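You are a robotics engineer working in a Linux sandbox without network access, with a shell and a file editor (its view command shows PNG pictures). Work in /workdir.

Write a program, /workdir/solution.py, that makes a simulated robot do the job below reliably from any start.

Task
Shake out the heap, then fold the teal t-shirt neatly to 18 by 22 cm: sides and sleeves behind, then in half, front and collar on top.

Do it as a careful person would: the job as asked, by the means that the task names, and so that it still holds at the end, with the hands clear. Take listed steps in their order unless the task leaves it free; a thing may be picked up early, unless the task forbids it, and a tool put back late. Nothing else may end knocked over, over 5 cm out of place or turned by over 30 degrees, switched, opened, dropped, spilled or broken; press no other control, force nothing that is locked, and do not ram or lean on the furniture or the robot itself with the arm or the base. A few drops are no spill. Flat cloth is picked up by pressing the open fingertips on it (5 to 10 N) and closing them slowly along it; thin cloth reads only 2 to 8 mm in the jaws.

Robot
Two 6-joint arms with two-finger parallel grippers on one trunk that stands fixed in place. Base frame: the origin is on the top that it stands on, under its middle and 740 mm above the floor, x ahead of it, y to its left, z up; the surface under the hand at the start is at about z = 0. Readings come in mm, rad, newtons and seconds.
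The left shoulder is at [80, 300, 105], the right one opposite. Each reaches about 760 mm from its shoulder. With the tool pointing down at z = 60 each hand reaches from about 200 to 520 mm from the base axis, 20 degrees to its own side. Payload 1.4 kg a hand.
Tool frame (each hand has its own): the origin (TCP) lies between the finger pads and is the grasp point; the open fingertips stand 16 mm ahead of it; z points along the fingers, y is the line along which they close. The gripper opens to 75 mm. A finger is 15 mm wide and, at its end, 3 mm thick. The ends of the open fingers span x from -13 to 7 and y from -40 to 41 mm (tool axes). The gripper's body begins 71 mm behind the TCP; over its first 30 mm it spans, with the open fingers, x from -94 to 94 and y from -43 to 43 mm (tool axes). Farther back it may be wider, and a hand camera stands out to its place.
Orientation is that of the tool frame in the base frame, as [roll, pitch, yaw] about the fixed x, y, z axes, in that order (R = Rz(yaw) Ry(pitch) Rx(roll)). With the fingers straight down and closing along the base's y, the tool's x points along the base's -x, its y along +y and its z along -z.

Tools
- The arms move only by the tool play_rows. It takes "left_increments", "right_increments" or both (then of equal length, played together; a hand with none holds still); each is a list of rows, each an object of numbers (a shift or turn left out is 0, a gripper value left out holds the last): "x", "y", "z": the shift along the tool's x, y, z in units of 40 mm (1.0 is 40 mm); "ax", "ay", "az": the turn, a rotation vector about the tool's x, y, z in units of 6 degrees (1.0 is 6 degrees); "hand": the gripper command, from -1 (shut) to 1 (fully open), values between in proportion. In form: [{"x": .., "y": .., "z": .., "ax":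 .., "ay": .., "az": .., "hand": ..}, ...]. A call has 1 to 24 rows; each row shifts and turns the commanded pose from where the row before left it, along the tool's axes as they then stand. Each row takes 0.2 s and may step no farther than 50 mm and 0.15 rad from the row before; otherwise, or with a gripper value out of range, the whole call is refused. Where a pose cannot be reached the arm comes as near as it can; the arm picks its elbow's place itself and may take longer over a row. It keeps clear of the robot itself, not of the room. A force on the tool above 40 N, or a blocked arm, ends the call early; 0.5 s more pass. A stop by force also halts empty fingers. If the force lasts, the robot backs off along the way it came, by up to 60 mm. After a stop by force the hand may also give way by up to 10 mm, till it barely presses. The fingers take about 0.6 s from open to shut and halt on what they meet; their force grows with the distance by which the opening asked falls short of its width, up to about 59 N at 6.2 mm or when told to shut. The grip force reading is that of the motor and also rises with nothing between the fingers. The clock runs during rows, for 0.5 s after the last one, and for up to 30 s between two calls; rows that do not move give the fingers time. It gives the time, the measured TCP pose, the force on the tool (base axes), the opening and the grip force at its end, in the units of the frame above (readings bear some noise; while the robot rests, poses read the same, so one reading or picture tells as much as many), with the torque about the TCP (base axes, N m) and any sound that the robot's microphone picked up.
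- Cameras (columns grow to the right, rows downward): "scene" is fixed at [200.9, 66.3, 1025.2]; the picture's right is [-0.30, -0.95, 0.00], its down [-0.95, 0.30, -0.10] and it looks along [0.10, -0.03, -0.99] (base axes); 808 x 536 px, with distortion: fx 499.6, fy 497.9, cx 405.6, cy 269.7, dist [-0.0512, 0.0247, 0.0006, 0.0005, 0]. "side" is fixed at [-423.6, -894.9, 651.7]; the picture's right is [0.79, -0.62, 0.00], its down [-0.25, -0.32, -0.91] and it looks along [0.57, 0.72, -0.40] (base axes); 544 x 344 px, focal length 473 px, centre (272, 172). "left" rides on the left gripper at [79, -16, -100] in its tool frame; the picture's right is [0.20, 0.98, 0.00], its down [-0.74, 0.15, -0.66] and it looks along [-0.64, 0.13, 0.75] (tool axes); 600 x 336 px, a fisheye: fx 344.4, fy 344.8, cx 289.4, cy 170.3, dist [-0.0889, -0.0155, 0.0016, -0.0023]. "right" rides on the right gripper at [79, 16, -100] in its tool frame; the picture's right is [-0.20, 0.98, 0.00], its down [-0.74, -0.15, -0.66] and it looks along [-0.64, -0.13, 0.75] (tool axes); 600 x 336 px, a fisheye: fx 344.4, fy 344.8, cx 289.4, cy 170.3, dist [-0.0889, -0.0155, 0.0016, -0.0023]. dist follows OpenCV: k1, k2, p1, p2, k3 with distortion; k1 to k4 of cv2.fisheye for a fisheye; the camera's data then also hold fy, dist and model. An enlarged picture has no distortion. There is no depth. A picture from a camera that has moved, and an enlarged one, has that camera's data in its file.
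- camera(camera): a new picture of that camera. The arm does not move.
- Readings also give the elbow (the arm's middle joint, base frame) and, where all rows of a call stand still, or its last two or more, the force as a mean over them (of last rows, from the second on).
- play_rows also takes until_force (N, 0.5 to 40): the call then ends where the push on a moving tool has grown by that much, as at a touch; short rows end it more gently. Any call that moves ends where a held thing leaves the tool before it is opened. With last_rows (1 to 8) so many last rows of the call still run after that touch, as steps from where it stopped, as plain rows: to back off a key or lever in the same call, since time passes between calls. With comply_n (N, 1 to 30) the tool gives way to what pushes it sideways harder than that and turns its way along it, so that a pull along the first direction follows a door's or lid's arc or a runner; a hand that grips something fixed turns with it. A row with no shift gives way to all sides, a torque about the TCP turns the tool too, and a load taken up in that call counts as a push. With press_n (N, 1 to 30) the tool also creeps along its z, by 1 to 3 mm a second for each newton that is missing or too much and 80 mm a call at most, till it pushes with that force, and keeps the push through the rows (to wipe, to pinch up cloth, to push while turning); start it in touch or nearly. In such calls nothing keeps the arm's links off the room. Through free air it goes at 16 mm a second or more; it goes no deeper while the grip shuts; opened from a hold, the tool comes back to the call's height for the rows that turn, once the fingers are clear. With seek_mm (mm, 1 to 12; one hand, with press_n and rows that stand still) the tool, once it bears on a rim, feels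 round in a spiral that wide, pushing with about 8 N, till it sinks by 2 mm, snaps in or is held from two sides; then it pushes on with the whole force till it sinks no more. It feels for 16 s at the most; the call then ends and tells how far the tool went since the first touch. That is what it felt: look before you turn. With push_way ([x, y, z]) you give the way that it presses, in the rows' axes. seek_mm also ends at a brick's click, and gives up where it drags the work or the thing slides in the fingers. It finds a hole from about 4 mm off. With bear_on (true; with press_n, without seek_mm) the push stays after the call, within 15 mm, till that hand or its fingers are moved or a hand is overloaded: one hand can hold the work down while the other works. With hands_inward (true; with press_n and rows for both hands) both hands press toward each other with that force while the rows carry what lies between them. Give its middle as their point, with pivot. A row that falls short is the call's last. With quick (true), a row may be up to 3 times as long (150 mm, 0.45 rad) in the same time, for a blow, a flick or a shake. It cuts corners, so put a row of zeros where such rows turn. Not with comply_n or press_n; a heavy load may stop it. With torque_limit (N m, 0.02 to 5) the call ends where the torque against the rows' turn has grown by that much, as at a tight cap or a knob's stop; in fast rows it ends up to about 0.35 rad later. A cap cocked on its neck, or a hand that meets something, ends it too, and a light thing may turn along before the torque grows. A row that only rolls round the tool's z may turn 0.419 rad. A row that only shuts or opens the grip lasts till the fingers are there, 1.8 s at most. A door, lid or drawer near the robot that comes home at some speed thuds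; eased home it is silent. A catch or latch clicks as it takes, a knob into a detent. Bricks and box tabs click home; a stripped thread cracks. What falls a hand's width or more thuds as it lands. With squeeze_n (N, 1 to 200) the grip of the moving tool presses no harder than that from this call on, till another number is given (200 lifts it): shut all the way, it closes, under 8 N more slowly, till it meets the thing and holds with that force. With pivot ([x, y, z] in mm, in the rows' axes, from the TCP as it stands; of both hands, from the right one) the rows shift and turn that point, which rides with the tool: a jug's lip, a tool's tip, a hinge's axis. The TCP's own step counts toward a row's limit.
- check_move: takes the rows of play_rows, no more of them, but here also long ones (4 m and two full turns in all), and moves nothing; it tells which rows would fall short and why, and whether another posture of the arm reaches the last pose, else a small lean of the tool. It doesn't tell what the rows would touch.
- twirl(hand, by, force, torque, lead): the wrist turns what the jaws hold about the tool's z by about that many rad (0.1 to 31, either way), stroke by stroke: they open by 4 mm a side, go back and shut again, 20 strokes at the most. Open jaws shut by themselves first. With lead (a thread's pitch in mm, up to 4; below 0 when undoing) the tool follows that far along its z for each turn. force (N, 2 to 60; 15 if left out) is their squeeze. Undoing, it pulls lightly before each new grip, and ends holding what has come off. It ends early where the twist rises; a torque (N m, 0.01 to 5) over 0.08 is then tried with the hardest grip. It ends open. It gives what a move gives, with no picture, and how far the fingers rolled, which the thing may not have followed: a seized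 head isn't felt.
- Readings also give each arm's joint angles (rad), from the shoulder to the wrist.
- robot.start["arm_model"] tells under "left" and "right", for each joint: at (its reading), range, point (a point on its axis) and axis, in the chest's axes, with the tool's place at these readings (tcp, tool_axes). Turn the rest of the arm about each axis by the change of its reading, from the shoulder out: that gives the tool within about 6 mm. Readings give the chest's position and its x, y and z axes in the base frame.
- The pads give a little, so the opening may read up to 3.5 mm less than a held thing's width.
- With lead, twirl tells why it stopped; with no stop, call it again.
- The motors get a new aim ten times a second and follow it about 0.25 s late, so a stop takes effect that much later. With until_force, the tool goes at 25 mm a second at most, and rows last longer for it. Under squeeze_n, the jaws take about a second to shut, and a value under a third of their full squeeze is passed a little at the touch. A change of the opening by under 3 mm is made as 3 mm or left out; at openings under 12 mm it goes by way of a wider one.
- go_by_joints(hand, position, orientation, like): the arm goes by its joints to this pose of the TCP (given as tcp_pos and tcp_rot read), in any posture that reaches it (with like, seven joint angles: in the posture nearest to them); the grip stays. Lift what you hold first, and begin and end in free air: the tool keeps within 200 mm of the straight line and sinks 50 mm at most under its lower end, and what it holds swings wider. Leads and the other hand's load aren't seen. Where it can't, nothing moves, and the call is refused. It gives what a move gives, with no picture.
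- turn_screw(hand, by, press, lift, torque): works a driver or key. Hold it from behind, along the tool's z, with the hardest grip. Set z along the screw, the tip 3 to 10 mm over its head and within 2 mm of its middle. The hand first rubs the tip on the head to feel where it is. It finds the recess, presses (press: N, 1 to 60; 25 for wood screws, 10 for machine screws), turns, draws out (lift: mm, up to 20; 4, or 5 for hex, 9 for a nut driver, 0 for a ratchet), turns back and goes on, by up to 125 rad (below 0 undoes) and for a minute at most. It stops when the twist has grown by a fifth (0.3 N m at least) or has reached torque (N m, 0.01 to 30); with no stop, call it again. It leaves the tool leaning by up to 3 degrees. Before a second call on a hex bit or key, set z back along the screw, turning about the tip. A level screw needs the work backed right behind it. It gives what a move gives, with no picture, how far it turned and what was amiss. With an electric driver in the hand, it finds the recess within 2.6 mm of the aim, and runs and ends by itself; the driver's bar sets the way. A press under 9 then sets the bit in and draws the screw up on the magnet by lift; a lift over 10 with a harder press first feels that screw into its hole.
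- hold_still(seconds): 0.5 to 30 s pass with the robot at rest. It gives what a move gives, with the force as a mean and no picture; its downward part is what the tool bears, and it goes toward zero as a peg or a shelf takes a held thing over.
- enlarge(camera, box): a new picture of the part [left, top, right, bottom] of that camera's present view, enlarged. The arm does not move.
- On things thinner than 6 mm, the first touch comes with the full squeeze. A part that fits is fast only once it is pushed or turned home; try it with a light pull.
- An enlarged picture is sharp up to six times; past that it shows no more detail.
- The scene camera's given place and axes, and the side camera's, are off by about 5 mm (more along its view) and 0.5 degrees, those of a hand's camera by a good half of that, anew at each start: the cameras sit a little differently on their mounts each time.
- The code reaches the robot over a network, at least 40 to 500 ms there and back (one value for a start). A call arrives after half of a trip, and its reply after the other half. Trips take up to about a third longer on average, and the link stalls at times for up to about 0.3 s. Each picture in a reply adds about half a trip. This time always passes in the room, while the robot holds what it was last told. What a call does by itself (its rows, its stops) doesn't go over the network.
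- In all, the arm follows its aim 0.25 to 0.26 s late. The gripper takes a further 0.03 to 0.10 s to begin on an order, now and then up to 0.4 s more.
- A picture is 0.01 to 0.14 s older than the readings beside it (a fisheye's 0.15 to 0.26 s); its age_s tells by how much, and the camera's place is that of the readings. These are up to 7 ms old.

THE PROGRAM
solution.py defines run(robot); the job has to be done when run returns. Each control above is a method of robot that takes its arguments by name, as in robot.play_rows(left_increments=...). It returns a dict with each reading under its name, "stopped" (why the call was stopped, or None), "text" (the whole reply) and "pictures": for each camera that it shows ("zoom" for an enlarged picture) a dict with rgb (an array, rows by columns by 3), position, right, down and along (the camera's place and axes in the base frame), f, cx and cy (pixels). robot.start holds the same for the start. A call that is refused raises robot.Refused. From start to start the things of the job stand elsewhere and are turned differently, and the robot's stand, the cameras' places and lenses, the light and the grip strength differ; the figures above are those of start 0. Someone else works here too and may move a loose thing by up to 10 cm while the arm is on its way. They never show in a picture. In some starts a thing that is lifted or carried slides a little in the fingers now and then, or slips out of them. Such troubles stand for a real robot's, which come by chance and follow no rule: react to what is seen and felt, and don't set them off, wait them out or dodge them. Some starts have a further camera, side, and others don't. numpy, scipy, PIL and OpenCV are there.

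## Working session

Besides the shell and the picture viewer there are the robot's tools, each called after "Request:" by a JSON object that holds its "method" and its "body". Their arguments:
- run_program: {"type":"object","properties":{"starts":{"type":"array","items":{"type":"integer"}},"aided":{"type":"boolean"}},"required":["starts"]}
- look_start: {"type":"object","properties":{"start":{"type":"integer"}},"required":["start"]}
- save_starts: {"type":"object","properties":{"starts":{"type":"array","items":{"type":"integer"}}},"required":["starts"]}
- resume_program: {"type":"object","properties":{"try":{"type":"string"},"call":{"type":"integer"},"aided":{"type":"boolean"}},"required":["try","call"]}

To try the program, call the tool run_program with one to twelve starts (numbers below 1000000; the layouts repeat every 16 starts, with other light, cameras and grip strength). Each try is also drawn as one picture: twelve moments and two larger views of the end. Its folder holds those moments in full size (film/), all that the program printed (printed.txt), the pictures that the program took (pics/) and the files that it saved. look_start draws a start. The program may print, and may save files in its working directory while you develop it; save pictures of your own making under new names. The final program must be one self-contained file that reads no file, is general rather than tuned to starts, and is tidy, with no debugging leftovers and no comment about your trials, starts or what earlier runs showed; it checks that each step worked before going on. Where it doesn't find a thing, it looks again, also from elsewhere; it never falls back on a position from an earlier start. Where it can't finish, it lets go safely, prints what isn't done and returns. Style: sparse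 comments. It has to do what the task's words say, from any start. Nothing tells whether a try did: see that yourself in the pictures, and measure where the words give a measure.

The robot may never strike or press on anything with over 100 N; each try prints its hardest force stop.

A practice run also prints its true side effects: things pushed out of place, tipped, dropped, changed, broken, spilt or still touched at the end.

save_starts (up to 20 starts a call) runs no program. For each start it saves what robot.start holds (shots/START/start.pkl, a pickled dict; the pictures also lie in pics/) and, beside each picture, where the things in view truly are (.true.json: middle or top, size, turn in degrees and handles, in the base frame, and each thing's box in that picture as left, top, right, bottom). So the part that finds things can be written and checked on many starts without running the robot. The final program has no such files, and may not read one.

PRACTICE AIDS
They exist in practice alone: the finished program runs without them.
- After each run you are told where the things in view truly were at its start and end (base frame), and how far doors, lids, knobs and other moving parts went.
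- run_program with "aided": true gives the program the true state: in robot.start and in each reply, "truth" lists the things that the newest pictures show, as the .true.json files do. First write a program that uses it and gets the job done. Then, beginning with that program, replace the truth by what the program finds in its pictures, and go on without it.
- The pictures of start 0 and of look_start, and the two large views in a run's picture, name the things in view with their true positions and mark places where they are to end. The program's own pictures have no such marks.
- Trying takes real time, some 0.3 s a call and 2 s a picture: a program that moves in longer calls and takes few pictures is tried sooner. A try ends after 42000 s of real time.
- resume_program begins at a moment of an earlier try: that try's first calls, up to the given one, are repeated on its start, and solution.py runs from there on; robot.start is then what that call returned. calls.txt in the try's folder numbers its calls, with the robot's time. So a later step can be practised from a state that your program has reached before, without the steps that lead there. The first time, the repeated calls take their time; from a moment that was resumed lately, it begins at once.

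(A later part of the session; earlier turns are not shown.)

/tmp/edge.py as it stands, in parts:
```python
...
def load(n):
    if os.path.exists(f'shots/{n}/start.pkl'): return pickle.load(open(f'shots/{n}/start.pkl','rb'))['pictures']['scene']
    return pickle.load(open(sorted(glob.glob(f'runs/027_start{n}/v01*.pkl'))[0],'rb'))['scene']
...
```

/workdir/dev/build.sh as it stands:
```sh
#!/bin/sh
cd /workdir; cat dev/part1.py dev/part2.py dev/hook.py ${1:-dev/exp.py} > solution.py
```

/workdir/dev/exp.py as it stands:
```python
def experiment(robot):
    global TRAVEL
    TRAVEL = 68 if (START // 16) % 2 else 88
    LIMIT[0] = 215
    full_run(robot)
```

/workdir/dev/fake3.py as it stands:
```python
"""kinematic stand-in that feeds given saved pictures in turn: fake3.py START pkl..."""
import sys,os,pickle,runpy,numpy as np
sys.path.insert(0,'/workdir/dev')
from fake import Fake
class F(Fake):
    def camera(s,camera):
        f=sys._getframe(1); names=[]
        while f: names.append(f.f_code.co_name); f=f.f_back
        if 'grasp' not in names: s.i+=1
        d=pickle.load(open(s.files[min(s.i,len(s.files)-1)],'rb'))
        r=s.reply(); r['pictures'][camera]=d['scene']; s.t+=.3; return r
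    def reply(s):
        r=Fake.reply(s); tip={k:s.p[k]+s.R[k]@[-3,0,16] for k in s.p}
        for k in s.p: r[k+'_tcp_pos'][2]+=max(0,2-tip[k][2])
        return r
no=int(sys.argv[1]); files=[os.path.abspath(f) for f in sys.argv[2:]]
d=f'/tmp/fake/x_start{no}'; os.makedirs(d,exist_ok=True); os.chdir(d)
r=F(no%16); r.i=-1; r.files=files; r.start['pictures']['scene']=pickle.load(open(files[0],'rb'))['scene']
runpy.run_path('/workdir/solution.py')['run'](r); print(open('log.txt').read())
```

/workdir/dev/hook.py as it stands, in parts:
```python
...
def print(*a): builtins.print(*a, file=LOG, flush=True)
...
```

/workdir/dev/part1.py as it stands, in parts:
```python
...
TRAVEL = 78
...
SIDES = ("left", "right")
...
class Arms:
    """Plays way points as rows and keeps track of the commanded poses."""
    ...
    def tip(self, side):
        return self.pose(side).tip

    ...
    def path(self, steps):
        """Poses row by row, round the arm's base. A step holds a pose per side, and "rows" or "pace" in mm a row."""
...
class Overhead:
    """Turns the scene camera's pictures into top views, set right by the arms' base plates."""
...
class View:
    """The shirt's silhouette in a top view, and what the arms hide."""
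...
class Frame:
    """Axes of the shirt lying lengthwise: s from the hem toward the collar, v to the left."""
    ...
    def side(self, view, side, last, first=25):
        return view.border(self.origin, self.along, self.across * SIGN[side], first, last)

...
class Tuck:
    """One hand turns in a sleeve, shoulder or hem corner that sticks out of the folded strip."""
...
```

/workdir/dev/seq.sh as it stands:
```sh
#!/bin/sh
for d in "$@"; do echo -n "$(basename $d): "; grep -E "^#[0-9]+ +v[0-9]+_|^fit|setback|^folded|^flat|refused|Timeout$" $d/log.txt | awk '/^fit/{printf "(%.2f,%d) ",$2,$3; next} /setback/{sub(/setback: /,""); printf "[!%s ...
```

```bash
cd /workdir && f=runs/039_start210; g=runs/038_start114; python3 dev/fake3.py 210 $f/v0*.pkl $f/v1[0-3]*.pkl $f/v14*.pkl $f/v15*.pkl $g/v03*.pkl $g/v03*.pkl $g/v03*.pkl $g/v04*.pkl $g/v05*.pkl 2>&1 | cut -c1-220 | sed -n '/v04/,/v22/p'
```

```text
#24    v04_spread area 77952 print 758 open 0.19 top 97.0 [[201, 117, 2], [168, 66, 1], [158, 7, 1], [144, 161, 1], [144, 86, 61]]
#25 [45.3|1] spread l [344 237  70] e[0 0 0] F[0 0 0] o4 f0 t0 | r [ 344 -237   70] e[0 0 0] F[0 0 0] o4 f0 t-0
fit 0.75076604 0
#26 [46.6|1] regrip r [ 400 -300  170] e[0 0 0] F[0 0 0] o60.0 f0 t-0
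#27    v05_regrip area 51429 print 0 open 0.19 top 97.0 [[201, 117, 2], [168, 66, 1], [158, 7, 1], [144, 161, 1], [144, 86, 61]]
    pinch right [ 243.23 -102.09] closing 134 fingers [ 0.  0. -1.]
#28 [48.4|1] grasp r [ 243 -102   85] e[0 0 0] F[0 0 0] o30.0 f0 t0
#29 [49.9|1] grasp r [ 243 -102    2] e[0 0 9] F[0 0 0] o30.0 f0 t-0
#30 [51.0|1] grasp r [ 243 -102    2] e[ 0  0 19] F[0 0 0] o4 f0 t-0
#31 [53.5|1] spread l [245 188 470] e[0 0 0] F[0 0 0] o4 f0 t-0 | r [ 245 -188  470] e[0 0 0] F[0 0 0] o4 f0 t0
#32 [54.4|1] spread l [245 204 470] e[0 0 0] F[0 0 0] o4 f0 t-0 | r [ 245 -204  470] e[0 0 0] F[0 0 0] o4 f0 t0
#33 [55.3|1] spread l [245 220 470] e[0 0 0] F[0 0 0] o4 f0 t-0 | r [ 245 -220  470] e[0 0 0] F[0 0 0] o4 f0 t0
#34 [56.2|1] spread l [245 236 470] e[0 0 0] F[0 0 0] o4 f0 t0 | r [ 245 -236  470] e[0 0 0] F[0 0 0] o4 f0 t0
#35 [57.1|1] spread l [245 252 470] e[0 0 0] F[0 0 0] o4 f0 t-0 | r [ 245 -252  470] e[0 0 0] F[0 0 0] o4 f0 t0
#36 [61.2|1] spread l [423 242  60] e[0 0 0] F[0 0 0] o4 f0 t0 | r [ 423 -242   60] e[0 0 0] F[0 0 0] o4 f0 t0
#37    v06_spread area 85678 print 0 open 0.19 top 97.0 [[201, 117, 2], [168, 66, 1], [158, 7, 1], [144, 161, 1], [144, 86, 61]]
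#38 [62.8|1] spread l [344 242  70] e[0 0 0] F[0 0 0] o4 f0 t-0 | r [ 344 -242   70] e[0 0 0] F[0 0 0] o4 f0 t0
fit 0.98656416 0
#39 [64.5|1] let_go l [290 410 165] e[0 0 0] F[0 0 0] o75.0 f0 t-0 | r [ 290 -410  165] e[0 0 0] F[0 0 0] o75.0 f0 t0
#40    v07_take_hold area 60650 print 396 open 0.19 top 97.0 [[201, 117, 2], [168, 66, 1], [158, 7, 1], [144, 161, 1], [144, 86, 61]]
fit 0.88314164 0
    pinch left [232.02 129.19] closing 50 fingers [ 0. -0. -1.]
    pinch right [ 255.97 -147.15] closing 140 fingers [ 0.  0. -1.]
#41 [66.7|2] grasp l [232 129  85] e[0 0 0] F[0 0 0] o40.0 f0 t-0 | r [ 256 -147   85] e[0 0 0] F[0 0 0] o40.0 f0 t-0
#43 [68.5|2] grasp l [232 129   2] e[0 0 9] F[0 0 0] o40.0 f0 t-0 | r [ 256 -147    2] e[0 0 9] F[0 0 0] o40.0 f0 t-0
#44 [69.6|2] grasp l [232 129   2] e[ 0  0 19] F[0 0 0] o4 f0 t-0 | r [ 256 -147    2] e[ 0  0 19] F[0 0 0] o4 f0 t-0
#45 [73.3|2] lay_by_hem l [330 145 490] e[0 0 0] F[0 0 0] o4 f0 t-0 | r [ 330 -145  490] e[0 0 0] F[0 0 0] o4 f0 t0
    ? arms apart (10, 'row', 23, 'balls', 5, 5)
#47 [79.9|2] lay_by_hem l [ 84 145   2] e[0 0 4] F[0 0 0] o4 f0 t1 | r [  84 -145    2] e[0 0 4] F[0 0 0] o4 f0 t-1
#48    v08_lay_by_hem area 89578 print 0 open 0.19 top 97.0 [[201, 117, 2], [168, 66, 1], [158, 7, 1], [144, 161, 1], [144, 86, 61]]
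#49 [82.9|2] lay_by_hem l [290 410 165] e[0 0 0] F[0 0 0] o75.0 f0 t0 | r [ 290 -410  165] e[0 0 0] F[0 0 0] o75.0 f0 t0
#50    v09_lay_by_hem area 107952 print 0 open 0.19 top 97.0 [[201, 117, 2], [168, 66, 1], [158, 7, 1], [144, 161, 1], [144, 86, 61]]
frame [79.31 -7.24] [1.   0.06] 428.0
   side left [157. 156. 156. 156. 156. 156. 156. 156. 155. 155. 159. 168. 174. 186.]
   side right [158. 156. 156. 155. 156. 156. 156. 156. 157. 157. 207. 218. 231. -61.]
flat True
#51    v10_fold_side area 107965 print 0 open 0.19 top 97.0 [[201, 117, 2], [168, 66, 1], [158, 7, 1], [144, 161, 1], [144, 86, 61]]
frame [79.3  -7.05] [1.   0.06] 428.0
   side left [157. 157. 156. 156. 156. 156. 156. 156. 155. 155. 160. 168. 175. 185.]
   side right [158. 156. 156. 155. 156. 156. 156. 156. 156. 157. 206. 217. 231. -62.]
   sidefold 17 False [('left', 298, 157, 53), ('right', 45, 141, 44)]
    pinch left [367.18 178.64] closing 52 fingers [ 0.16 -0.1  -0.98]
    pinch right [115.27 143.94] closing 95 fingers [-0.28 -0.07 -0.96]
#53 [86.0|2] grasp l [367 179  60] e[0 0 0] F[0 0 0] o36.0 f0 t1 | r [115 144  60] e[0 0 0] F[0 0 0] o36.0 f0 t2
#55 [87.6|2] grasp l [367 179   2] e[0 0 9] F[0 0 0] o36.0 f0 t1 | r [115 144   2] e[0 0 9] F[0 0 0] o36.0 f0 t-2
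#56 [88.7|2] grasp l [367 179   2] e[ 0  0 19] F[0 0 0] o4 f0 t1 | r [115 144   2] e[ 0  0 19] F[0 0 0] o4 f0 t-2
#57 [91.2|2] fold_side l [374  65  25] e[0 0 0] F[0 0 0] o4 f0 t6 | r [122  40  28] e[0 0 0] F[0 0 0] o4 f0 t43
#58    v11_fold_side area 47591 print 0 open 0.19 top 97.0 [[201, 117, 2], [168, 66, 1], [158, 7, 1], [144, 161, 1], [144, 86, 61]]
   held crease [ 60.  60.  60.  60.  61.  63.  64.  65. -58.] from [ 22.  46.  70.  97. 119. 143. 169. 191. 317.] opp (array([178., 202., 226.]), array([-2., -1.,  0.])) line [86, 86] draw False {'left': array([53.99, 25
#59 [94.8|2] fold_side l [290 410 165] e[0 0 0] F[0 0 0] o75.0 f0 t0 | r [ 290 -410  165] e[0 0 0] F[0 0 0] o75.0 f0 t0
#60    v12_fold_side area 79000 print 0 open 0.19 top 97.0 [[201, 117, 2], [168, 66, 1], [158, 7, 1], [144, 161, 1], [144, 86, 61]]
frame [ 75.51 -18.2 ] [0.99 0.11] 428.0
   side left [69. 69. 68. 68. 68. 68. 69. 69. 70. 69. 70. 77. 85. 99.]
   sidefold 17 False [('right', 272, 197, 20), ('left', 45, 140, 54)]
    pinch right [ 368.61 -197.97] closing 137 fingers [ 0.14  0.12 -0.98]
    pinch left [ 135.83 -160.23] closing 95 fingers [-0.29  0.02 -0.96]
#62 [97.6|2] grasp l [ 136 -160   60] e[0 0 0] F[0 0 0] o36.0 f0 t-2 | r [ 369 -198   60] e[0 0 0] F[0 0 0] o36.0 f0 t-1
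#64 [99.2|2] grasp l [ 136 -160    2] e[0 0 9] F[0 0 0] o36.0 f0 t2 | r [ 369 -198    2] e[0 0 9] F[0 0 0] o36.0 f0 t-1
#65 [100.3|2] grasp l [ 136 -160    2] e[ 0  0 19] F[0 0 0] o4 f0 t2 | r [ 369 -198    2] e[ 0  0 19] F[0 0 0] o4 f0 t-1
#66 [102.8|2] fold_side l [126 -68  28] e[0 0 0] F[0 0 0] o4 f0 t-43 | r [349 -10  25] e[0 0 0] F[0 0 0] o4 f0 t-6
#67    v13_fold_side area 26284 print 12 open 0.19 top 97.0 [[201, 117, 2], [168, 66, 1], [158, 7, 1], [144, 161, 1], [144, 86, 61]]
   held crease [89. 86. 85. 86. 80. 84.] from [ 25.  49.  76.  98. 124. 147.] opp (array([ 26., 167., 190., 217., 238.]), array([46.,  8.,  8.,  8.,  8.])) line [90, 96] draw False {'right': array([20.31, 25.  ]), 'left'
#68 [106.6|2] fold_side l [290 410 165] e[0 0 0] F[0 0 0] o75.0 f0 t0 | r [ 290 -410  165] e[0 0 0] F[0 0 0] o75.0 f0 t0
#69    v14_fold_in_half area 55668 print 0 open 0.19 top 97.0 [[201, 117, 2], [168, 66, 1], [158, 7, 1], [144, 161, 1], [144, 86, 61]]
frame [ 75.96 -33.14] [1.  0.1] 428.0
   side left [ 78.  79.  79.  78.  79.  79.  79.  79.  79.  79.  82.  87.  94. 104.]
   side right [ 79.  79.  79.  79.  78.  77.  79.  80.  80.  80.  79.  84. 100. 102.]
#70    v15_take_strip area 55646 print 0 open 0.19 top 97.0 [[201, 117, 2], [168, 66, 1], [158, 7, 1], [144, 161, 1], [144, 86, 61]]
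frame [ 76.02 -33.14] [1.  0.1] 428.0
   side left [ 78.  79.  79.  78.  79.  79.  79.  79.  79.  79.  82.  87.  94. 105.]
   side right [ 79.  79.  79.  79.  77.  77.  79.  80.  80.  80.  79.  84. 100. 101.]
    pinch left [294.35  46.36] closing 41 fingers [ 0.31 -0.36 -0.88]
    pinch right [305.62 -69.61] closing 151 fingers [ 0.23  0.41 -0.88]
#71 [109.3|2] grasp l [294  46  66] e[0 0 0] F[0 0 0] o36.0 f0 t0 | r [306 -70  66] e[0 0 0] F[0 0 0] o36.0 f0 t-0
#73 [110.9|2] grasp l [294  46   2] e[0 0 3] F[0 0 0] o36.0 f0 t0 | r [306 -70   2] e[0 0 3] F[0 0 0] o36.0 f0 t-0
#74 [112.0|2] grasp l [294  46   2] e[ 0  0 17] F[0 0 0] o4 f0 t0 | r [306 -70   2] e[ 0  0 17] F[0 0 0] o4 f0 t-0
   halffold ((-70, 26, 8),) {'left': array([225.,  58.]), 'right': array([225., -59.])}
#76 [115.1|2] bring_collar_up l [162  37  34] e[0 0 0] F[0 0 0] o4 f0 t8 | r [174 -86  34] e[0 0 0] F[0 0 0] o4 f0 t-8
#77 [116.0|2] withdraw l [162  37  34] e[0 0 0] F[0 0 0] o22.0 f0 t8 | r [174 -86  34] e[0 0 0] F[0 0 0] o22.0 f0 t-8
#78 [116.9|2] withdraw l [162  37  31] e[0 0 0] F[0 0 0] o22.0 f0 t8 | r [174 -86  31] e[0 0 0] F[0 0 0] o22.0 f0 t-8
#79 [118.4|2] withdraw l [164  59 101] e[0 0 0] F[0 0 0] o22.0 f0 t0 | r [ 176 -108  101] e[0 0 0] F[0 0 0] o22.0 f0 t-0
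#80 [119.9|2] withdraw l [230 220 120] e[0 0 0] F[0 0 0] o22.0 f0 t0 | r [ 230 -220  120] e[0 0 0] F[0 0 0] o22.0 f0 t0
#81 [121.8|2] let_go l [290 410 165] e[0 0 0] F[0 0 0] o75.0 f0 t0 | r [ 290 -410  165] e[0 0 0] F[0 0 0] o75.0 f0 t0
#82    v16_tuck_in area 34651 print 0 open 0.19 top 97.0 [[201, 117, 2], [168, 66, 1], [158, 7, 1], [144, 161, 1], [144, 86, 61]]
frame [243.4    3.99] [0.92 0.4 ] 428.0
   side left [ 35.  52.  75.  93. 111. 121. 109.  65.  35.]
   side right [117. 110.  97.  88.  78.  56.  45.  41.  25.]
   tuck left False 145 [[73.0, 18.0], [20.0, 26.0]]
#83    v17_tuck_in area 34651 print 0 open 0.19 top 97.0 [[201, 117, 2], [168, 66, 1], [158, 7, 1], [144, 161, 1], [144, 86, 61]]
frame [243.4    3.99] [0.92 0.4 ] 428.0
   side left [ 35.  52.  75.  93. 111. 121. 109.  65.  35.]
   side right [117. 110.  97.  88.  78.  56.  45.  41.  25.]
   tuck right True 30 [[101.0, 18.0], [48.0, 26.0]]
    pinch right [314.62 -86.48] closing 154 fingers [ 0.09  0.19 -0.98]
#85 [124.5|2] grasp r [315 -86  60] e[0 0 0] F[0 0 0] o36.0 f0 t-0
#87 [126.1|2] grasp r [315 -86   2] e[0 0 9] F[0 0 0] o36.0 f0 t-0
#88 [127.2|2] grasp r [315 -86   2] e[ 0  0 19] F[0 0 0] o4 f0 t-0
#89 [131.7|2] tuck_in r [ 290 -410  165] e[0 0 0] F[0 0 0] o75.0 f0 t0
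#90    v18_take_strip area 34651 print 0 open 0.19 top 97.0 [[201, 117, 2], [168, 66, 1], [158, 7, 1], [144, 161, 1], [144, 86, 61]]
frame [243.4    3.99] [0.92 0.4 ] 428.0
   side left [ 35.  52.  75.  93. 111. 121. 109.  65.  35.]
   side right [117. 110.  97.  88.  78.  56.  45.  41.  25.]
setback: the left shoulder is not to be seen
#91 [133.3|2] let_go l [290 410 165] e[0 0 0] F[0 0 0] o75.0 f0 t0 | r [ 290 -410  165] e[0 0 0] F[0 0 0] o75.0 f0 t0
#92    v19_take_hold area 49752 print 0 open 0.19 top 97.0 [[201, 117, 2], [168, 66, 1], [158, 7, 1], [144, 161, 1], [144, 86, 61]]
fit 0.8415656 0
    pinch left [337.93 -46.32] closing 12 fingers [ 0.02 -0.12 -0.99]
#93 [135.9|3] grasp l [338 -46  85] e[0 0 0] F[0 0 0] o50.0 f0 t0
#95 [137.7|3] grasp l [338 -46   2] e[0 0 9] F[0 0 0] o50.0 f0 t0
#96 [138.8|3] grasp l [338 -46   2] e[ 0  0 19] F[0 0 0] o4 f0 t0
#97 [142.9|3] take_tail l [ 260 -200  540] e[0 0 0] F[0 0 0] o4 f0 t-0
#98 [146.2|3] take_tail l [280 310  95] e[0 0 0] F[0 0 0] o4 f0 t0
#99    v20_take_tail area 32173 print 272 open 0.19 top 97.0 [[201, 117, 2], [168, 66, 1], [158, 7, 1], [144, 161, 1], [144, 86, 61]]
    pinch right [326.38 -47.31] closing -170 fingers [-0.  0. -1.]
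#100 [149.2|3] grasp r [326 -47  85] e[0 0 0] F[0 0 0] o40.0 f0 t-0
#101 [150.7|3] grasp r [326 -47   2] e[0 0 9] F[0 0 0] o40.0 f0 t-0
#102 [151.8|3] grasp r [326 -47   2] e[ 0  0 19] F[0 0 0] o4 f0 t-0
#103 [153.3|3] let_go l [290 410 165] e[0 0 0] F[0 0 0] o75.0 f0 t0
#104 [157.8|3] take_tail r [260 200 540] e[0 0 0] F[0 0 0] o4 f0 t0
#105 [161.1|3] take_tail r [ 280 -310   95] e[0 0 0] F[0 0 0] o4 f0 t0
#106    v21_take_tail area 32173 print 272 open 0.19 top 97.0 [[201, 117, 2], [168, 66, 1], [158, 7, 1], [144, 161, 1], [144, 86, 61]]
    pinch left [356.7  170.01] closing 2 fingers [ 0. -0. -1.]
#107 [163.9|3] grasp l [357 170  85] e[0 0 0] F[0 0 0] o40.0 f0 t0
#108 [165.4|3] grasp l [357 170   2] e[0 0 9] F[0 0 0] o40.0 f0 t0
#109 [166.5|3] grasp l [357 170   2] e[ 0  0 19] F[0 0 0] o4 f0 t0
#110 [169.6|3] spread l [245 215 470] e[0 0 0] F[0 0 0] o4 f0 t0 | r [ 245 -215  470] e[0 0 0] F[0 0 0] o4 f0 t-0
#111 [170.5|3] spread l [245 231 470] e[0 0 0] F[0 0 0] o4 f0 t0 | r [ 245 -231  470] e[0 0 0] F[0 0 0] o4 f0 t0
#112 [171.4|3] spread l [245 247 470] e[0 0 0] F[0 0 0] o4 f0 t0 | r [ 245 -247  470] e[0 0 0] F[0 0 0] o4 f0 t-0
#113 [175.5|3] spread l [423 237  60] e[0 0 0] F[0 0 0] o4 f0 t0 | r [ 423 -237   60] e[0 0 0] F[0 0 0] o4 f0 t-0
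#114    v22_spread area 32173 print 272 open 0.19 top 97.0 [[201, 117, 2], [168, 66, 1], [158, 7, 1], [144, 161, 1], [144, 86, 61]]
```

```bash
cd /workdir && f=runs/039_start139; python3 dev/fake3.py 139 $f/v0*.pkl $f/v1*.pkl $f/v19*.pkl $f/v19*.pkl $f/v2[01]*.pkl runs/039_start138/v17*.pkl 2>&1 | cut -c1-220 | grep -vE "^fit" | sed -n '/v13/,$p' | head -70
```

```text
#74    v13_lay_by_hem area 115736 print 0 open 0.19 top 97.0 [[232, -120, 2], [216, -62, 1], [179, -13, 1], [303, -108, 1], [248, -57, 61]]
#75 [132.9|3] lay_by_hem l [290 410 165] e[0 0 0] F[0 0 0] o75.0 f0 t0 | r [ 290 -410  165] e[0 0 0] F[0 0 0] o75.0 f0 t-0
#76    v14_lay_by_hem area 131721 print 0 open 0.19 top 97.0 [[232, -120, 2], [216, -62, 1], [179, -13, 1], [303, -108, 1], [248, -57, 61]]
frame [72.32  8.67] [ 1.   -0.05] 427.58361209103253
   side left [149. 150. 151. 154. 156. 157. 158. 160. 161. 162. 181. 193. 204. 201. 199. 146.]
   side right [149. 151. 154. 154. 154. 153. 154. 154. 154. 154. 191. 188. 182. 174. 143. 106.]
flat True
#77    v15_fold_side area 131724 print 0 open 0.19 top 97.0 [[232, -120, 2], [216, -62, 1], [179, -13, 1], [303, -108, 1], [248, -57, 61]]
frame [72.33  8.79] [ 1.   -0.05] 427.5717513643162
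   side left [149. 150. 151. 154. 156. 157. 158. 160. 161. 162. 181. 194. 204. 201. 199. 146.]
   side right [149. 151. 154. 154. 154. 154. 154. 154. 154. 154. 191. 188. 182. 174. 143. 106.]
   sidefold 17 False [('left', 302, 185, 24), ('right', 45, 135, 49)]
    pinch left [384.77 190.47] closing 46 fingers [ 0.15 -0.12 -0.98]
    pinch right [124.67 148.48] closing 88 fingers [-0.3  -0.07 -0.95]
#79 [136.0|3] grasp l [385 190  60] e[0 0 0] F[0 0 0] o36.0 f0 t1 | r [125 148  60] e[0 0 0] F[0 0 0] o36.0 f0 t2
#81 [137.6|3] grasp l [385 190   2] e[0 0 9] F[0 0 0] o36.0 f0 t1 | r [125 148   2] e[0 0 9] F[0 0 0] o36.0 f0 t-5
#82 [138.7|3] grasp l [385 190   2] e[ 0  0 19] F[0 0 0] o4 f0 t1 | r [125 148   2] e[ 0  0 19] F[0 0 0] o4 f0 t-5
#83 [141.2|3] fold_side l [376  17  25] e[0 0 0] F[0 0 0] o4 f0 t6 | r [120  56  28] e[0 0 0] F[0 0 0] o4 f0 t43
#84    v16_fold_side area 67290 print 0 open 0.19 top 97.0 [[232, -120, 2], [216, -62, 1], [179, -13, 1], [303, -108, 1], [248, -57, 61]]
   held crease [97. 96. 95. 95. 97. 97. 97. 96. 95. 93. 92. 92.] from [ 26.  50.  76.  99. 124. 148. 172. 193. 216. 243. 267. 288.] opp (array([ 35., 143., 167., 191., 215., 244.]), array([111.,   4.,   5.,   4.,   4.,  
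#85 [145.0|3] fold_side l [290 410 165] e[0 0 0] F[0 0 0] o75.0 f0 t0 | r [ 290 -410  165] e[0 0 0] F[0 0 0] o75.0 f0 t-0
#86    v17_fold_side area 100989 print 0 open 0.19 top 97.0 [[232, -120, 2], [216, -62, 1], [179, -13, 1], [303, -108, 1], [248, -57, 61]]
frame [67.84 14.28] [ 1.   -0.05] 428.04732657888235
   side left [91. 91. 90. 90. 90. 93. 92. 90. 87. 86. 85. 85. 85. 84. 82. 81.]
   sidefold 17 False [('right', 303, 173, 39), ('left', 45, 135, 38)]
    pinch right [ 360.53 -186.45] closing 128 fingers [ 0.16  0.1  -0.98]
    pinch left [ 105.11 -130.73] closing 85 fingers [-0.29  0.1  -0.95]
#88 [147.8|3] grasp l [ 105 -131   60] e[0 0 0] F[0 0 0] o36.0 f0 t0 | r [ 361 -186   60] e[0 0 0] F[0 0 0] o36.0 f0 t-1
#90 [149.4|3] grasp l [ 105 -131    2] e[0 0 9] F[0 0 0] o36.0 f0 t5 | r [ 361 -186    2] e[0 0 9] F[0 0 0] o36.0 f0 t-1
#91 [150.5|3] grasp l [ 105 -131    2] e[ 0  0 19] F[0 0 0] o4 f0 t5 | r [ 361 -186    2] e[ 0  0 19] F[0 0 0] o4 f0 t-1
#92 [153.0|3] fold_side l [111 -27  28] e[0 0 0] F[0 0 0] o4 f0 t-43 | r [368 -42  25] e[0 0 0] F[0 0 0] o4 f0 t-6
#93    v18_fold_side area 27511 print 0 open 0.19 top 97.0 [[232, -120, 2], [216, -62, 1], [179, -13, 1], [303, -108, 1], [248, -57, 61]]
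   held crease [58. 59. 46. 15.  4. 74. 75.] from [ 22.  46.  71. 136. 161. 291. 315.] opp (array([ 27.,  47., 219., 241.]), array([14., 13.,  8.,  7.])) line [87, 80] draw False {'right': array([39.75, 25.  ]), 'left': 
#94 [156.6|3] fold_side l [290 410 165] e[0 0 0] F[0 0 0] o75.0 f0 t0 | r [ 290 -410  165] e[0 0 0] F[0 0 0] o75.0 f0 t-0
#95    v19_fold_in_half area 62918 print 0 open 0.19 top 97.0 [[232, -120, 2], [216, -62, 1], [179, -13, 1], [303, -108, 1], [248, -57, 61]]
frame [60.61 23.9 ] [ 1.   -0.07] 430.8931339713283
   side left [68. 70. 71. 73. 75. 77. 77. 77. 76. 75. 76. 77. 78. 79. 77. 77. 76.]
   side right [69. 70. 71. 72. 72. 70. 73. 76. 76. 77. 76. 77. 78. 78. 76. 73. 71.]
#96    v20_tuck_in area 62918 print 0 open 0.19 top 97.0 [[232, -120, 2], [216, -62, 1], [179, -13, 1], [303, -108, 1], [248, -57, 61]]
frame [60.61 23.9 ] [ 1.   -0.07] 430.8931339713283
   side left [68. 70. 71. 73. 75. 77. 77. 77. 76. 75. 76. 77. 78. 79. 77. 77. 76.]
   side right [69. 70. 71. 72. 72. 70. 73. 76. 76. 77. 76. 77. 78. 78. 76. 73. 71.]
   tuck left False 180 [[59.0, 18.0], [-13.0, 26.0]]
#97    v21_tuck_in area 62918 print 0 open 0.19 top 97.0 [[232, -120, 2], [216, -62, 1], [179, -13, 1], [303, -108, 1], [248, -57, 61]]
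frame [60.61 23.9 ] [ 1.   -0.07] 430.8931339713283
   side left [68. 70. 71. 73. 75. 77. 77. 77. 76. 75. 76. 77. 78. 79. 77. 77. 76.]
   side right [69. 70. 71. 72. 72. 70. 73. 76. 76. 77. 76. 77. 78. 78. 76. 73. 71.]
   tuck right False 177 [[58.0, 18.0], [-14.0, 26.0]]
#98    v22_take_strip area 62923 print 0 open 0.19 top 97.0 [[232, -120, 2], [216, -62, 1], [179, -13, 1], [303, -108, 1], [248, -57, 61]]
frame [60.59 23.96] [ 1.   -0.08] 430.9071479767906
   side left [68. 70. 71. 73. 75. 76. 77. 77. 76. 75. 76. 77. 78. 79. 77. 77. 76.]
   side right [69. 70. 71. 72. 72. 71. 73. 76. 77. 77. 76. 77. 78. 78. 76. 73. 71.]
    pinch left [474.23  56.52] closing 47 fingers [ 0.41 -0.38 -0.83]
    pinch right [464.38 -73.11] closing 125 fingers [ 0.46  0.32 -0.83]
#99 [159.7|3] grasp l [474  57  60] e[0 0 0] F[0 0 0] o36.0 f0 t0 | r [464 -73  60] e[0 0 0] F[0 0 0] o36.0 f0 t-0
#101 [161.3|3] grasp l [474  57   2] e[0 0 9] F[0 0 0] o36.0 f0 t0 | r [464 -73   2] e[0 0 9] F[0 0 0] o36.0 f0 t-0
#102 [162.4|3] grasp l [474  57   2] e[ 0  0 19] F[0 0 0] o4 f0 t0 | r [464 -73   2] e[ 0  0 19] F[0 0 0] o4 f0 t-0
#103 [164.5|3] fold_in_half l [480  56  92] e[0 0 0] F[0 0 0] o4 f0 t0 | r [470 -74  92] e[0 0 0] F[0 0 0] o4 f0 t-0
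#104    v23_fold_in_half area 63164 print 0 open 0.19 top 97.0 [[232, -120, 2], [216, -62, 1], [179, -13, 1], [303, -108, 1], [248, -57, 61]]
frame [71.78 28.25] [ 0.99 -0.11] 434.564153889573
   side left [66. 69. 70. 72. 75. 77. 78. 78. 78. 77. 77. 76. 76. 74. 72. 71. 68.]
   side right [72. 72. 72. 73. 72. 71. 73. 76. 78.]
   halffold ((-70, 26, 8), -10) {'left': array([407.,  71.]), 'right': array([407., -59.])}
    ? room right 18 [ 66.1  -34.89  15.  ] -0.01
#106 [168.7|3] fold_in_half l [102 100  18] e[0 0 0] F[0 0 0] o4 f0 t8 | r [ 88 -37  18] e[0 0 0] F[0 0 0] o4 f0 t-8
#107 [169.6|3] withdraw l [102 100  18] e[0 0 0] F[0 0 0] o22.0 f0 t8 | r [ 88 -37  18] e[0 0 0] F[0 0 0] o22.0 f0 t-8
    ? room right 1 [ 66.1  -34.89  15.  ] -0.01
#108 [170.7|3] withdraw l [ 80 102  15] e[0 0 0] F[0 0 0] o22.0 f0 t8 | r [ 66 -35  15] e[0 0 0] F[0 0 0] o22.0 f0 t-3
#109 [172.2|3] withdraw l [ 82 124  85] e[0 0 0] F[0 0 0] o22.0 f0 t5 | r [ 68 -57  85] e[0 0 0] F[0 0 0] o22.0 f0 t0
#110 [173.7|3] withdraw l [230 220 120] e[0 0 0] F[0 0 0] o22.0 f0 t0 | r [ 230 -220  120] e[0 0 0] F[0 0 0] o22.0 f0 t-0
```

```bash
cd /workdir && cat > dev/tucktest.py <<'EOF'
import sys,pickle,os,glob,warnings
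warnings.simplefilter('ignore')
exec(open('/workdir/dev/part1.py').read())
class R: pass
def view_of(f):
    d=pickle.load(open(f,'rb')); run=os.path.dirname(f)
    first=sorted(glob.glob(run+'/*.pkl'))[0]
    if '038' in run: first=sorted(glob.glob('/workdir/runs/030_start114/*.pkl'))[0]
    ov=Overhead(pickle.load(open(first,'rb'))['scene'])
    r=R(); r.start=d['read']; arms=Arms(r,600)
    return arms,View(ov,d['scene'],arms)
for f in sys.argv[1:]:
    arms,v=view_of(f)
    if arms.tip('left')[1]<380: continue
    try: fr=Frame(v,SIDES)
    except Setback: continue
    out=[]
    for k in SIDES:
        t=Tuck(arms,v,fr,k); o=fr.side(v,k,fr.crease_length)[1]
        out.append(f"{k} p80 {np.percentile(abs(o-84),80):.0f} {'TUCK' if t.needed else '-'} s{t.station:.0f} e{t.arc[-1][0]+TRAVEL:.0f}")
    print(f[5:], round(fr.length), out)
EOF
python3 dev/tucktest.py runs/038_start114/v03*.pkl runs/03[029]_*/v*fold_in_half.pkl
```

```text
038_start114/v03_take_strip.pkl 296 ['left p80 10 TUCK s249 e96', 'right p80 13 TUCK s237 e106']
030_start114/v12_fold_in_half.pkl 428 ['left p80 7 TUCK s331 e99', 'right p80 8 TUCK s320 e98']
030_start16/v12_fold_in_half.pkl 435 ['left p80 3 - s217 e82', 'right p80 4 - s201 e81']
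030_start17/v12_fold_in_half.pkl 428 ['left p80 5 - s178 e81', 'right p80 5 - s175 e80']
030_start20/v12_fold_in_half.pkl 427 ['left p80 7 - s339 e91', 'right p80 6 - s289 e97']
030_start23/v12_fold_in_half.pkl 432 ['left p80 2 - s227 e83', 'right p80 3 - s207 e83']
030_start25/v12_fold_in_half.pkl 435 ['left p80 7 - s37 e91', 'right p80 7 - s153 e89']
030_start27/v22_fold_in_half.pkl 428 ['left p80 7 - s180 e78', 'right p80 8 - s179 e77']
030_start29/v19_fold_in_half.pkl 427 ['left p80 8 - s379 e95', 'right p80 7 - s359 e94']
030_start31/v12_fold_in_half.pkl 438 ['left p80 2 - s200 e84', 'right p80 1 - s199 e84']
032_start128/v14_fold_in_half.pkl 431 ['left p80 8 - s381 e93', 'right p80 6 TUCK s373 e107']
032_start129/v14_fold_in_half.pkl 428 ['left p80 3 - s334 e87', 'right p80 4 - s397 e89']
032_start131/v14_fold_in_half.pkl 432 ['left p80 6 - s356 e90', 'right p80 6 - s331 e90']
032_start132/v14_fold_in_half.pkl 433 ['left p80 3 - s211 e81', 'right p80 4 - s201 e81']
032_start133/v21_fold_in_half.pkl 434 ['left p80 7 - s222 e80', 'right p80 7 - s357 e87']
032_start134/v14_fold_in_half.pkl 430 ['left p80 6 - s336 e90', 'right p80 6 - s364 e94']
032_start135/v14_fold_in_half.pkl 432 ['left p80 3 - s399 e88', 'right p80 4 - s223 e82']
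032_start136/v19_fold_in_half.pkl 431 ['left p80 2 TUCK s43 e96', 'right p80 3 - s225 e85']
032_start137/v14_fold_in_half.pkl 431 ['left p80 5 - s383 e92', 'right p80 5 - s211 e88']
032_start137/v31_fold_in_half.pkl 431 ['left p80 3 - s366 e91', 'right p80 5 - s43 e95']
039_start138/v14_fold_in_half.pkl 430 ['left p80 7 - s185 e79', 'right p80 6 - s207 e80']
039_start139/v19_fold_in_half.pkl 431 ['left p80 11 - s180 e75', 'right p80 12 - s177 e74']
039_start140/v14_fold_in_half.pkl 424 ['left p80 3 TUCK s61 e103', 'right p80 3 - s346 e85']
039_start142/v14_fold_in_half.pkl 437 ['left p80 5 - s228 e82', 'right p80 4 - s205 e82']
039_start143/v14_fold_in_half.pkl 431 ['left p80 6 - s218 e89', 'right p80 6 - s202 e89']
039_start144/v14_fold_in_half.pkl 433 ['left p80 6 - s181 e78', 'right p80 6 - s182 e78']
039_start147/v14_fold_in_half.pkl 435 ['left p80 6 - s184 e79', 'right p80 6 - s183 e79']
039_start149/v26_fold_in_half.pkl 428 ['left p80 3 - s227 e83', 'right p80 3 - s387 e87']
039_start210/v14_fold_in_half.pkl 428 ['left p80 5 TUCK s338 e104', 'right p80 5 TUCK s326 e102']
```

```bash
cd /workdir && cp dev/part1.py dev/part1_v10.py && cp dev/part2.py dev/part2_v10.py && sed -i 's/LIMIT\[0\] = 215/LIMIT[0] = 205/' dev/exp.py && sh dev/build.sh && tail -6 solution.py
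```

```text
after(Tuck, '__init__', lambda s, out, *a: print('   tuck', s.side, s.needed, round(s.station), s.arc[[0, -1]].round().tolist()))
def experiment(robot):
    global TRAVEL
    TRAVEL = 68 if (START // 16) % 2 else 88
    LIMIT[0] = 205
    full_run(robot)
```

Request:
{"method": "run_program", "body": {"starts": [226,242,258,274,290,155,171,160], "aided": true}}

```text
start 226: the program ran to its end; ended at 207 s after 111 calls; force stops 0; side effects: none; picture: runs/040_start226/film.png
truly, at the start (base frame, mm): teal t-shirt middle [167.0, 102.0, 32.0], its own corners (two of the hem, then the upper outer ends) [[201.0, 117.0, 2.0], [168.0, 66.0, 1.0], [158.0, 7.0, 1.0], [144.0, 161.0, 1.0]], the middle of its top edge [144.0, 86.0, 61.0], 19% lying open; beige diamond middle [240.0, 517.0, 8.0], turned 86.0 degrees; beige diamond middle [240.0, 602.0, 8.0], turned 110.0 degrees
truly, at the end (base frame, mm): teal t-shirt middle [225.0, 3.0, 14.0], its own corners (two of the hem, then the upper outer ends) [[80.0, -22.0, 15.0], [87.0, 27.0, 27.0], [308.0, 36.0, 32.0], [261.0, -23.0, 27.0]], the middle of its top edge [376.0, 42.0, 2.0], 38% lying open

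start 242: the program ran to its end; ended at 209 s after 100 calls; force stops 0; side effects: tee is still touched; picture: runs/040_start242/film.png
truly, at the start (base frame, mm): teal t-shirt middle [167.0, 102.0, 32.0], its own corners (two of the hem, then the upper outer ends) [[201.0, 117.0, 2.0], [168.0, 66.0, 1.0], [158.0, 7.0, 1.0], [144.0, 161.0, 1.0]], the middle of its top edge [144.0, 86.0, 61.0], 19% lying open; beige diamond middle [240.0, 517.0, 8.0], turned 86.0 degrees; beige diamond middle [165.0, 517.0, 8.0], turned 112.0 degrees; beige diamond middle [240.0, 602.0, 8.0], turned 110.0 degrees; black diamond middle [90.0, 517.0, 17.0], turned 74.0 degrees; black diamond middle [165.0, 602.0, 17.0], turned 69.0 degrees; gold diamond middle [90.0, 602.0, 13.0], turned 116.0 degrees
truly, at the end (base frame, mm): teal t-shirt middle [241.0, 139.0, 25.0], its own corners (two of the hem, then the upper outer ends) [[228.0, -83.0, 11.0], [298.0, -18.0, 9.0], [301.0, 158.0, 28.0], [138.0, 68.0, 21.0]], the middle of its top edge [269.0, 283.0, 74.0], 31% lying open; beige diamond middle [240.0, 517.0, 8.0], turned 86.0 degrees; beige diamond middle [165.0, 517.0, 8.0], turned 112.0 degrees; black diamond middle [90.0, 517.0, 17.0], turned 74.0 degrees; beige diamond middle [240.0, 602.0, 8.0], turned 110.0 degrees

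start 258: the program ran to its end; ended at 208 s after 107 calls; force stops 0; side effects: tee is still touched; picture: runs/040_start258/film.png
truly, at the start (base frame, mm): teal t-shirt middle [167.0, 102.0, 32.0], its own corners (two of the hem, then the upper outer ends) [[201.0, 117.0, 2.0], [168.0, 66.0, 1.0], [158.0, 7.0, 1.0], [144.0, 161.0, 1.0]], the middle of its top edge [144.0, 86.0, 61.0], 19% lying open; beige diamond middle [240.0, 517.0, 8.0], turned 86.0 degrees; beige diamond middle [165.0, 517.0, 8.0], turned 112.0 degrees; beige diamond middle [240.0, 602.0, 8.0], turned 110.0 degrees; black diamond middle [90.0, 517.0, 17.0], turned 74.0 degrees; black diamond middle [165.0, 602.0, 17.0], turned 69.0 degrees; gold diamond middle [90.0, 602.0, 13.0], turned 116.0 degrees
truly, at the end (base frame, mm): teal t-shirt middle [287.0, -78.0, 12.0], its own corners (two of the hem, then the upper outer ends) [[271.0, -141.0, 2.0], [263.0, -321.0, 2.0], [300.0, -88.0, 1.0], [257.0, 150.0, 12.0]], the middle of its top edge [302.0, 51.0, 2.0], 47% lying open; beige diamond middle [240.0, 517.0, 8.0], turned 86.0 degrees; beige diamond middle [165.0, 517.0, 8.0], turned 112.0 degrees; beige diamond middle [240.0, 602.0, 8.0], turned 110.0 degrees; black diamond middle [90.0, 517.0, 17.0], turned 74.0 degrees; black diamond middle [165.0, 602.0, 17.0], turned 69.0 degrees; medium white pot middle [205.0, 128.0, -277.0], turned 90.0 degrees; gold diamond middle [90.0, 602.0, 13.0], turned 116.0 degrees; lighthouse base middle [125.0, -2.0, -220.0], turned 90.0 degrees; lighthouse roof middle [55.0, 123.0, -280.0], turned 90.0 degrees; small blue pot middle [205.0, -127.0, -281.0], turned 90.0 degrees; gallery saucer middle [85.0, 218.0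, -295.0], turned 90.0 degrees; lighthouse project board middle [45.0, -2.0, -305.0], turned 90.0 degrees; lantern tube middle [55.0, -127.0, -270.0], turned 90.0 degrees; candle cup middle [195.0, -217.0, -289.0], turned 90.0 degrees

start 274: the program ran to its end; ended at 205 s after 101 calls; force stops 0; side effects: tee is still touched; picture: runs/040_start274/film.png
truly, at the start (base frame, mm): teal t-shirt middle [167.0, 102.0, 32.0], its own corners (two of the hem, then the upper outer ends) [[201.0, 117.0, 2.0], [168.0, 66.0, 1.0], [158.0, 7.0, 1.0], [144.0, 161.0, 1.0]], the middle of its top edge [144.0, 86.0, 61.0], 19% lying open; beige diamond middle [240.0, 517.0, 8.0], turned 86.0 degrees; beige diamond middle [165.0, 517.0, 8.0], turned 112.0 degrees; beige diamond middle [240.0, 602.0, 8.0], turned 110.0 degrees; black diamond middle [90.0, 517.0, 17.0], turned 74.0 degrees; black diamond middle [165.0, 602.0, 17.0], turned 69.0 degrees; gold diamond middle [90.0, 602.0, 13.0], turned 116.0 degrees
truly, at the end (base frame, mm): teal t-shirt middle [226.0, -2.0, 14.0], its own corners (two of the hem, then the upper outer ends) [[104.0, -34.0, 10.0], [85.0, 42.0, 13.0], [270.0, 67.0, 11.0], [317.0, -75.0, 9.0]], the middle of its top edge [370.0, 36.0, 3.0], 40% lying open; beige diamond middle [240.0, 517.0, 8.0], turned 86.0 degrees; beige diamond middle [165.0, 517.0, 8.0], turned 112.0 degrees; beige diamond middle [240.0, 602.0, 8.0], turned 110.0 degrees; black diamond middle [165.0, 602.0, 17.0], turned 69.0 degrees

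start 290: the program ran to its end; ended at 206 s after 96 calls; force stops 0; side effects: tee is still touched; picture: runs/040_start290/film.png
truly, at the start (base frame, mm): teal t-shirt middle [167.0, 102.0, 32.0], its own corners (two of the hem, then the upper outer ends) [[201.0, 117.0, 2.0], [168.0, 66.0, 1.0], [158.0, 7.0, 1.0], [144.0, 161.0, 1.0]], the middle of its top edge [144.0, 86.0, 61.0], 19% lying open; beige diamond middle [240.0, 517.0, 8.0], turned 86.0 degrees; beige diamond middle [240.0, 602.0, 8.0], turned 110.0 degrees; black diamond middle [90.0, 517.0, 17.0], turned 74.0 degrees; black diamond middle [165.0, 602.0, 17.0], turned 69.0 degrees
truly, at the end (base frame, mm): teal t-shirt middle [367.0, -27.0, 22.0], its own corners (two of the hem, then the upper outer ends) [[210.0, -167.0, 2.0], [235.0, 132.0, 7.0], [426.0, 200.0, 60.0], [467.0, -227.0, 49.0]], the middle of its top edge [356.0, -31.0, 11.0], 53% lying open; beige diamond middle [240.0, 517.0, 8.0], turned 86.0 degrees; beige diamond middle [165.0, 517.0, 8.0], turned 112.0 degrees; beige diamond middle [240.0, 602.0, 8.0], turned 110.0 degrees

start 155: the program ran to its end; ended at 209 s after 97 calls; force stops 0; side effects: tee is still touched; picture: runs/040_start155/film.png
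truly, at the start (base frame, mm): teal t-shirt middle [243.0, -85.0, 32.0], its own corners (two of the hem, then the upper outer ends) [[232.0, -120.0, 2.0], [216.0, -62.0, 1.0], [179.0, -13.0, 1.0], [303.0, -108.0, 1.0]], the middle of its top edge [248.0, -57.0, 61.0], 19% lying open; black diamond middle [210.0, -517.0, 17.0], turned -106.0 degrees
truly, at the end (base frame, mm): teal t-shirt middle [245.0, 187.0, 331.0], its own corners (two of the hem, then the upper outer ends) [[227.0, 152.0, 263.0], [310.0, 186.0, 105.0], [203.0, 132.0, 142.0], [245.0, 203.0, 517.0]], the middle of its top edge [276.0, 201.0, 359.0], 13% lying open

start 171: the program ran to its end; ended at 207 s after 98 calls; force stops 0; side effects: tee is still touched; picture: runs/040_start171/film.png
truly, at the start (base frame, mm): teal t-shirt middle [243.0, -85.0, 32.0], its own corners (two of the hem, then the upper outer ends) [[232.0, -120.0, 2.0], [216.0, -62.0, 1.0], [179.0, -13.0, 1.0], [303.0, -108.0, 1.0]], the middle of its top edge [248.0, -57.0, 61.0], 19% lying open; black diamond middle [210.0, -517.0, 17.0], turned -106.0 degrees
truly, at the end (base frame, mm): teal t-shirt middle [272.0, -185.0, 302.0], its own corners (two of the hem, then the upper outer ends) [[292.0, -178.0, 128.0], [287.0, -184.0, 61.0], [323.0, -206.0, 212.0], [259.0, -147.0, 412.0]], the middle of its top edge [303.0, -216.0, 470.0], 8% lying open; black diamond middle [210.0, -517.0, 17.0], turned -106.0 degrees; beige diamond middle [135.0, -517.0, 8.0], turned -68.0 degrees; gold diamond middle [210.0, -602.0, 13.0], turned -64.0 degrees; black diamond middle [135.0, -602.0, 17.0], turned -111.0 degrees; beige diamond middle [60.0, -517.0, 8.0], turned -94.0 degrees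; beige diamond middle [60.0, -602.0, 8.0], turned -70.0 degrees

start 160: the program ran to its end; ended at 206 s after 101 calls; force stops 0; side effects: tee is still touched; picture: runs/040_start160/film.png
truly, at the start (base frame, mm): teal t-shirt middle [184.0, -113.0, 32.0], its own corners (two of the hem, then the upper outer ends) [[152.0, -132.0, 2.0], [178.0, -78.0, 1.0], [181.0, -18.0, 1.0], [213.0, -169.0, 1.0]], the middle of its top edge [205.0, -95.0, 61.0], 19% lying open; black diamond middle [210.0, -517.0, 17.0], turned -106.0 degrees; beige diamond middle [135.0, -517.0, 8.0], turned -68.0 degrees; gold diamond middle [210.0, -602.0, 13.0], turned -64.0 degrees; black diamond middle [135.0, -602.0, 17.0], turned -111.0 degrees; beige diamond middle [60.0, -517.0, 8.0], turned -94.0 degrees
truly, at the end (base frame, mm): teal t-shirt middle [281.0, 0.0, 9.0], its own corners (two of the hem, then the upper outer ends) [[55.0, 4.0, 27.0], [71.0, 43.0, 17.0], [378.0, 31.0, 30.0], [361.0, -65.0, 20.0]], the middle of its top edge [478.0, -2.0, 3.0], 48% lying open
```

```bash
cd /workdir && sh dev/seq.sh runs/040_* | cut -c1-1000
```

```text
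040_start155: 01th:25 (0.51,0) 02tt:61 03tt:48 04sd:78 (0.71,0) 05rp:79 06sd:94 (0.98,0) 07th:102 (0.98,0) 08ly:116 09ly:137 flat? 10fs:137 11fs:70 12fs:105 13fs:37 14fi:71 15ti:71 16ti:71 17ts:71 18fi:68 19c_:30 <188x220 0.96 6246> [!it lies against the camera post] 20th:30 (0.65,0) 21tt:34 TIMEOUT
040_start160: 01th:27 (0.51,0) 02tt:54 03tt:43 04sd:48 (0.67,0) 05rp:46 06sd:60 (0.72,0) 07tt:54 08tt:48 09sd:101 (0.76,0) 10rp:95 11sd:101 (0.95,0) 12th:102 (0.96,0) 13ly:101 14ly:134 flat? 15fs:134 16fs:64 17fs:102 18fs:40 19fi:68 20ti:68 21ti:68 22ts:68 TIMEOUT
040_start171: 01th:25 (0.54,0) 02tt:50 03tt:54 04sd:65 (0.65,0) 05rp:68 06sd:76 (1.00,0) 07th:81 (1.00,0) 08ly:118 09ly:135 flat? 10fs:135 11fs:55 12fs:102 13fs:32 14fi:65 15ti:65 16ti:65 17ts:65 [!the left hand caught no cloth] 18ts:65 [!the left hand caught no cloth] [!the folded strip could not be picked up] 19th:65 (0.57,0) TIMEOUT
040_start226: 01th:24 (0.56,0) 02tt:43 03tt:52 04sd:71 (0.71,0) 05rp:48 06sd:75 (0.96,0) 07th:52 (0.89,0) 08ly:86 09ly:107 flat? 10fs:107 [!the right hand caught no cloth] 11fs:103 12fs:54 13fs:83 14fs:31 15fi:57 16ts:57 17ti:55 18ti:53 19ts:53 [!the left shoulder is not to be seen] 20th:53 (0.62,0) TIMEOUT
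040_start242: 01th:26 (0.58,0) 02tt:45 03tt:42 04sd:71 (0.72,0) 05rp:49 06sd:80 (0.95,0) 07th:63 (0.94,0) 08ly:80 09ly:105 flat? 10fs:104 11fs:56 12fs:83 13fs:36 14fi:58 15ts:58 16ti:52 17ti:52 18ts:52 [!the left shoulder is not to be seen] 19th:52 (0.63,0) 20tt:46 TIMEOUT
040_start258: 01th:26 (0.57,0) 02tt:53 03tt:49 04sd:79 (0.76,0) 05rp:56 06sd:76 (0.97,0) 07th:59 (0.93,0) 08ly:94 09ly:105 flat? 10fs:105 11fs:43 12fs:73 [!the left side is not folded straight] 13th:73 (0.73,0) 14tt:47 15tt:43 16sd:77 (0.97,0) 17th:65 (0.96,0) 18ly:98 19tt:59 TIMEOUT
040_start274: 01th:26 (0.58,0) 02tt:43 03tt:55 04sd:79 (0.78,0) 05rp:60 06sd:83 (0.99,0) 07th:60 (0.96,0) 08ly:86 09ly:108 flat? 10fs:108 11fs:54 12fs:85 13fs:37 14fi:64 15ts:64 16ti:58 17ti:55 TIMEOUT
040_start290: 01th:26 (0.58,0) 02tt:42 03tt:50 04th:44 (0.71,0) 05tt:37 06tt:48 07sd:77 (0.75,0) 08rp:55 09sd:87 (0.83,0) 10th:75 (0.84,0) 11ly:85 12tt:73 13tt:49 14sd:79 (0.75,0) 15rp:61 16sd:75 TIMEOUT
```

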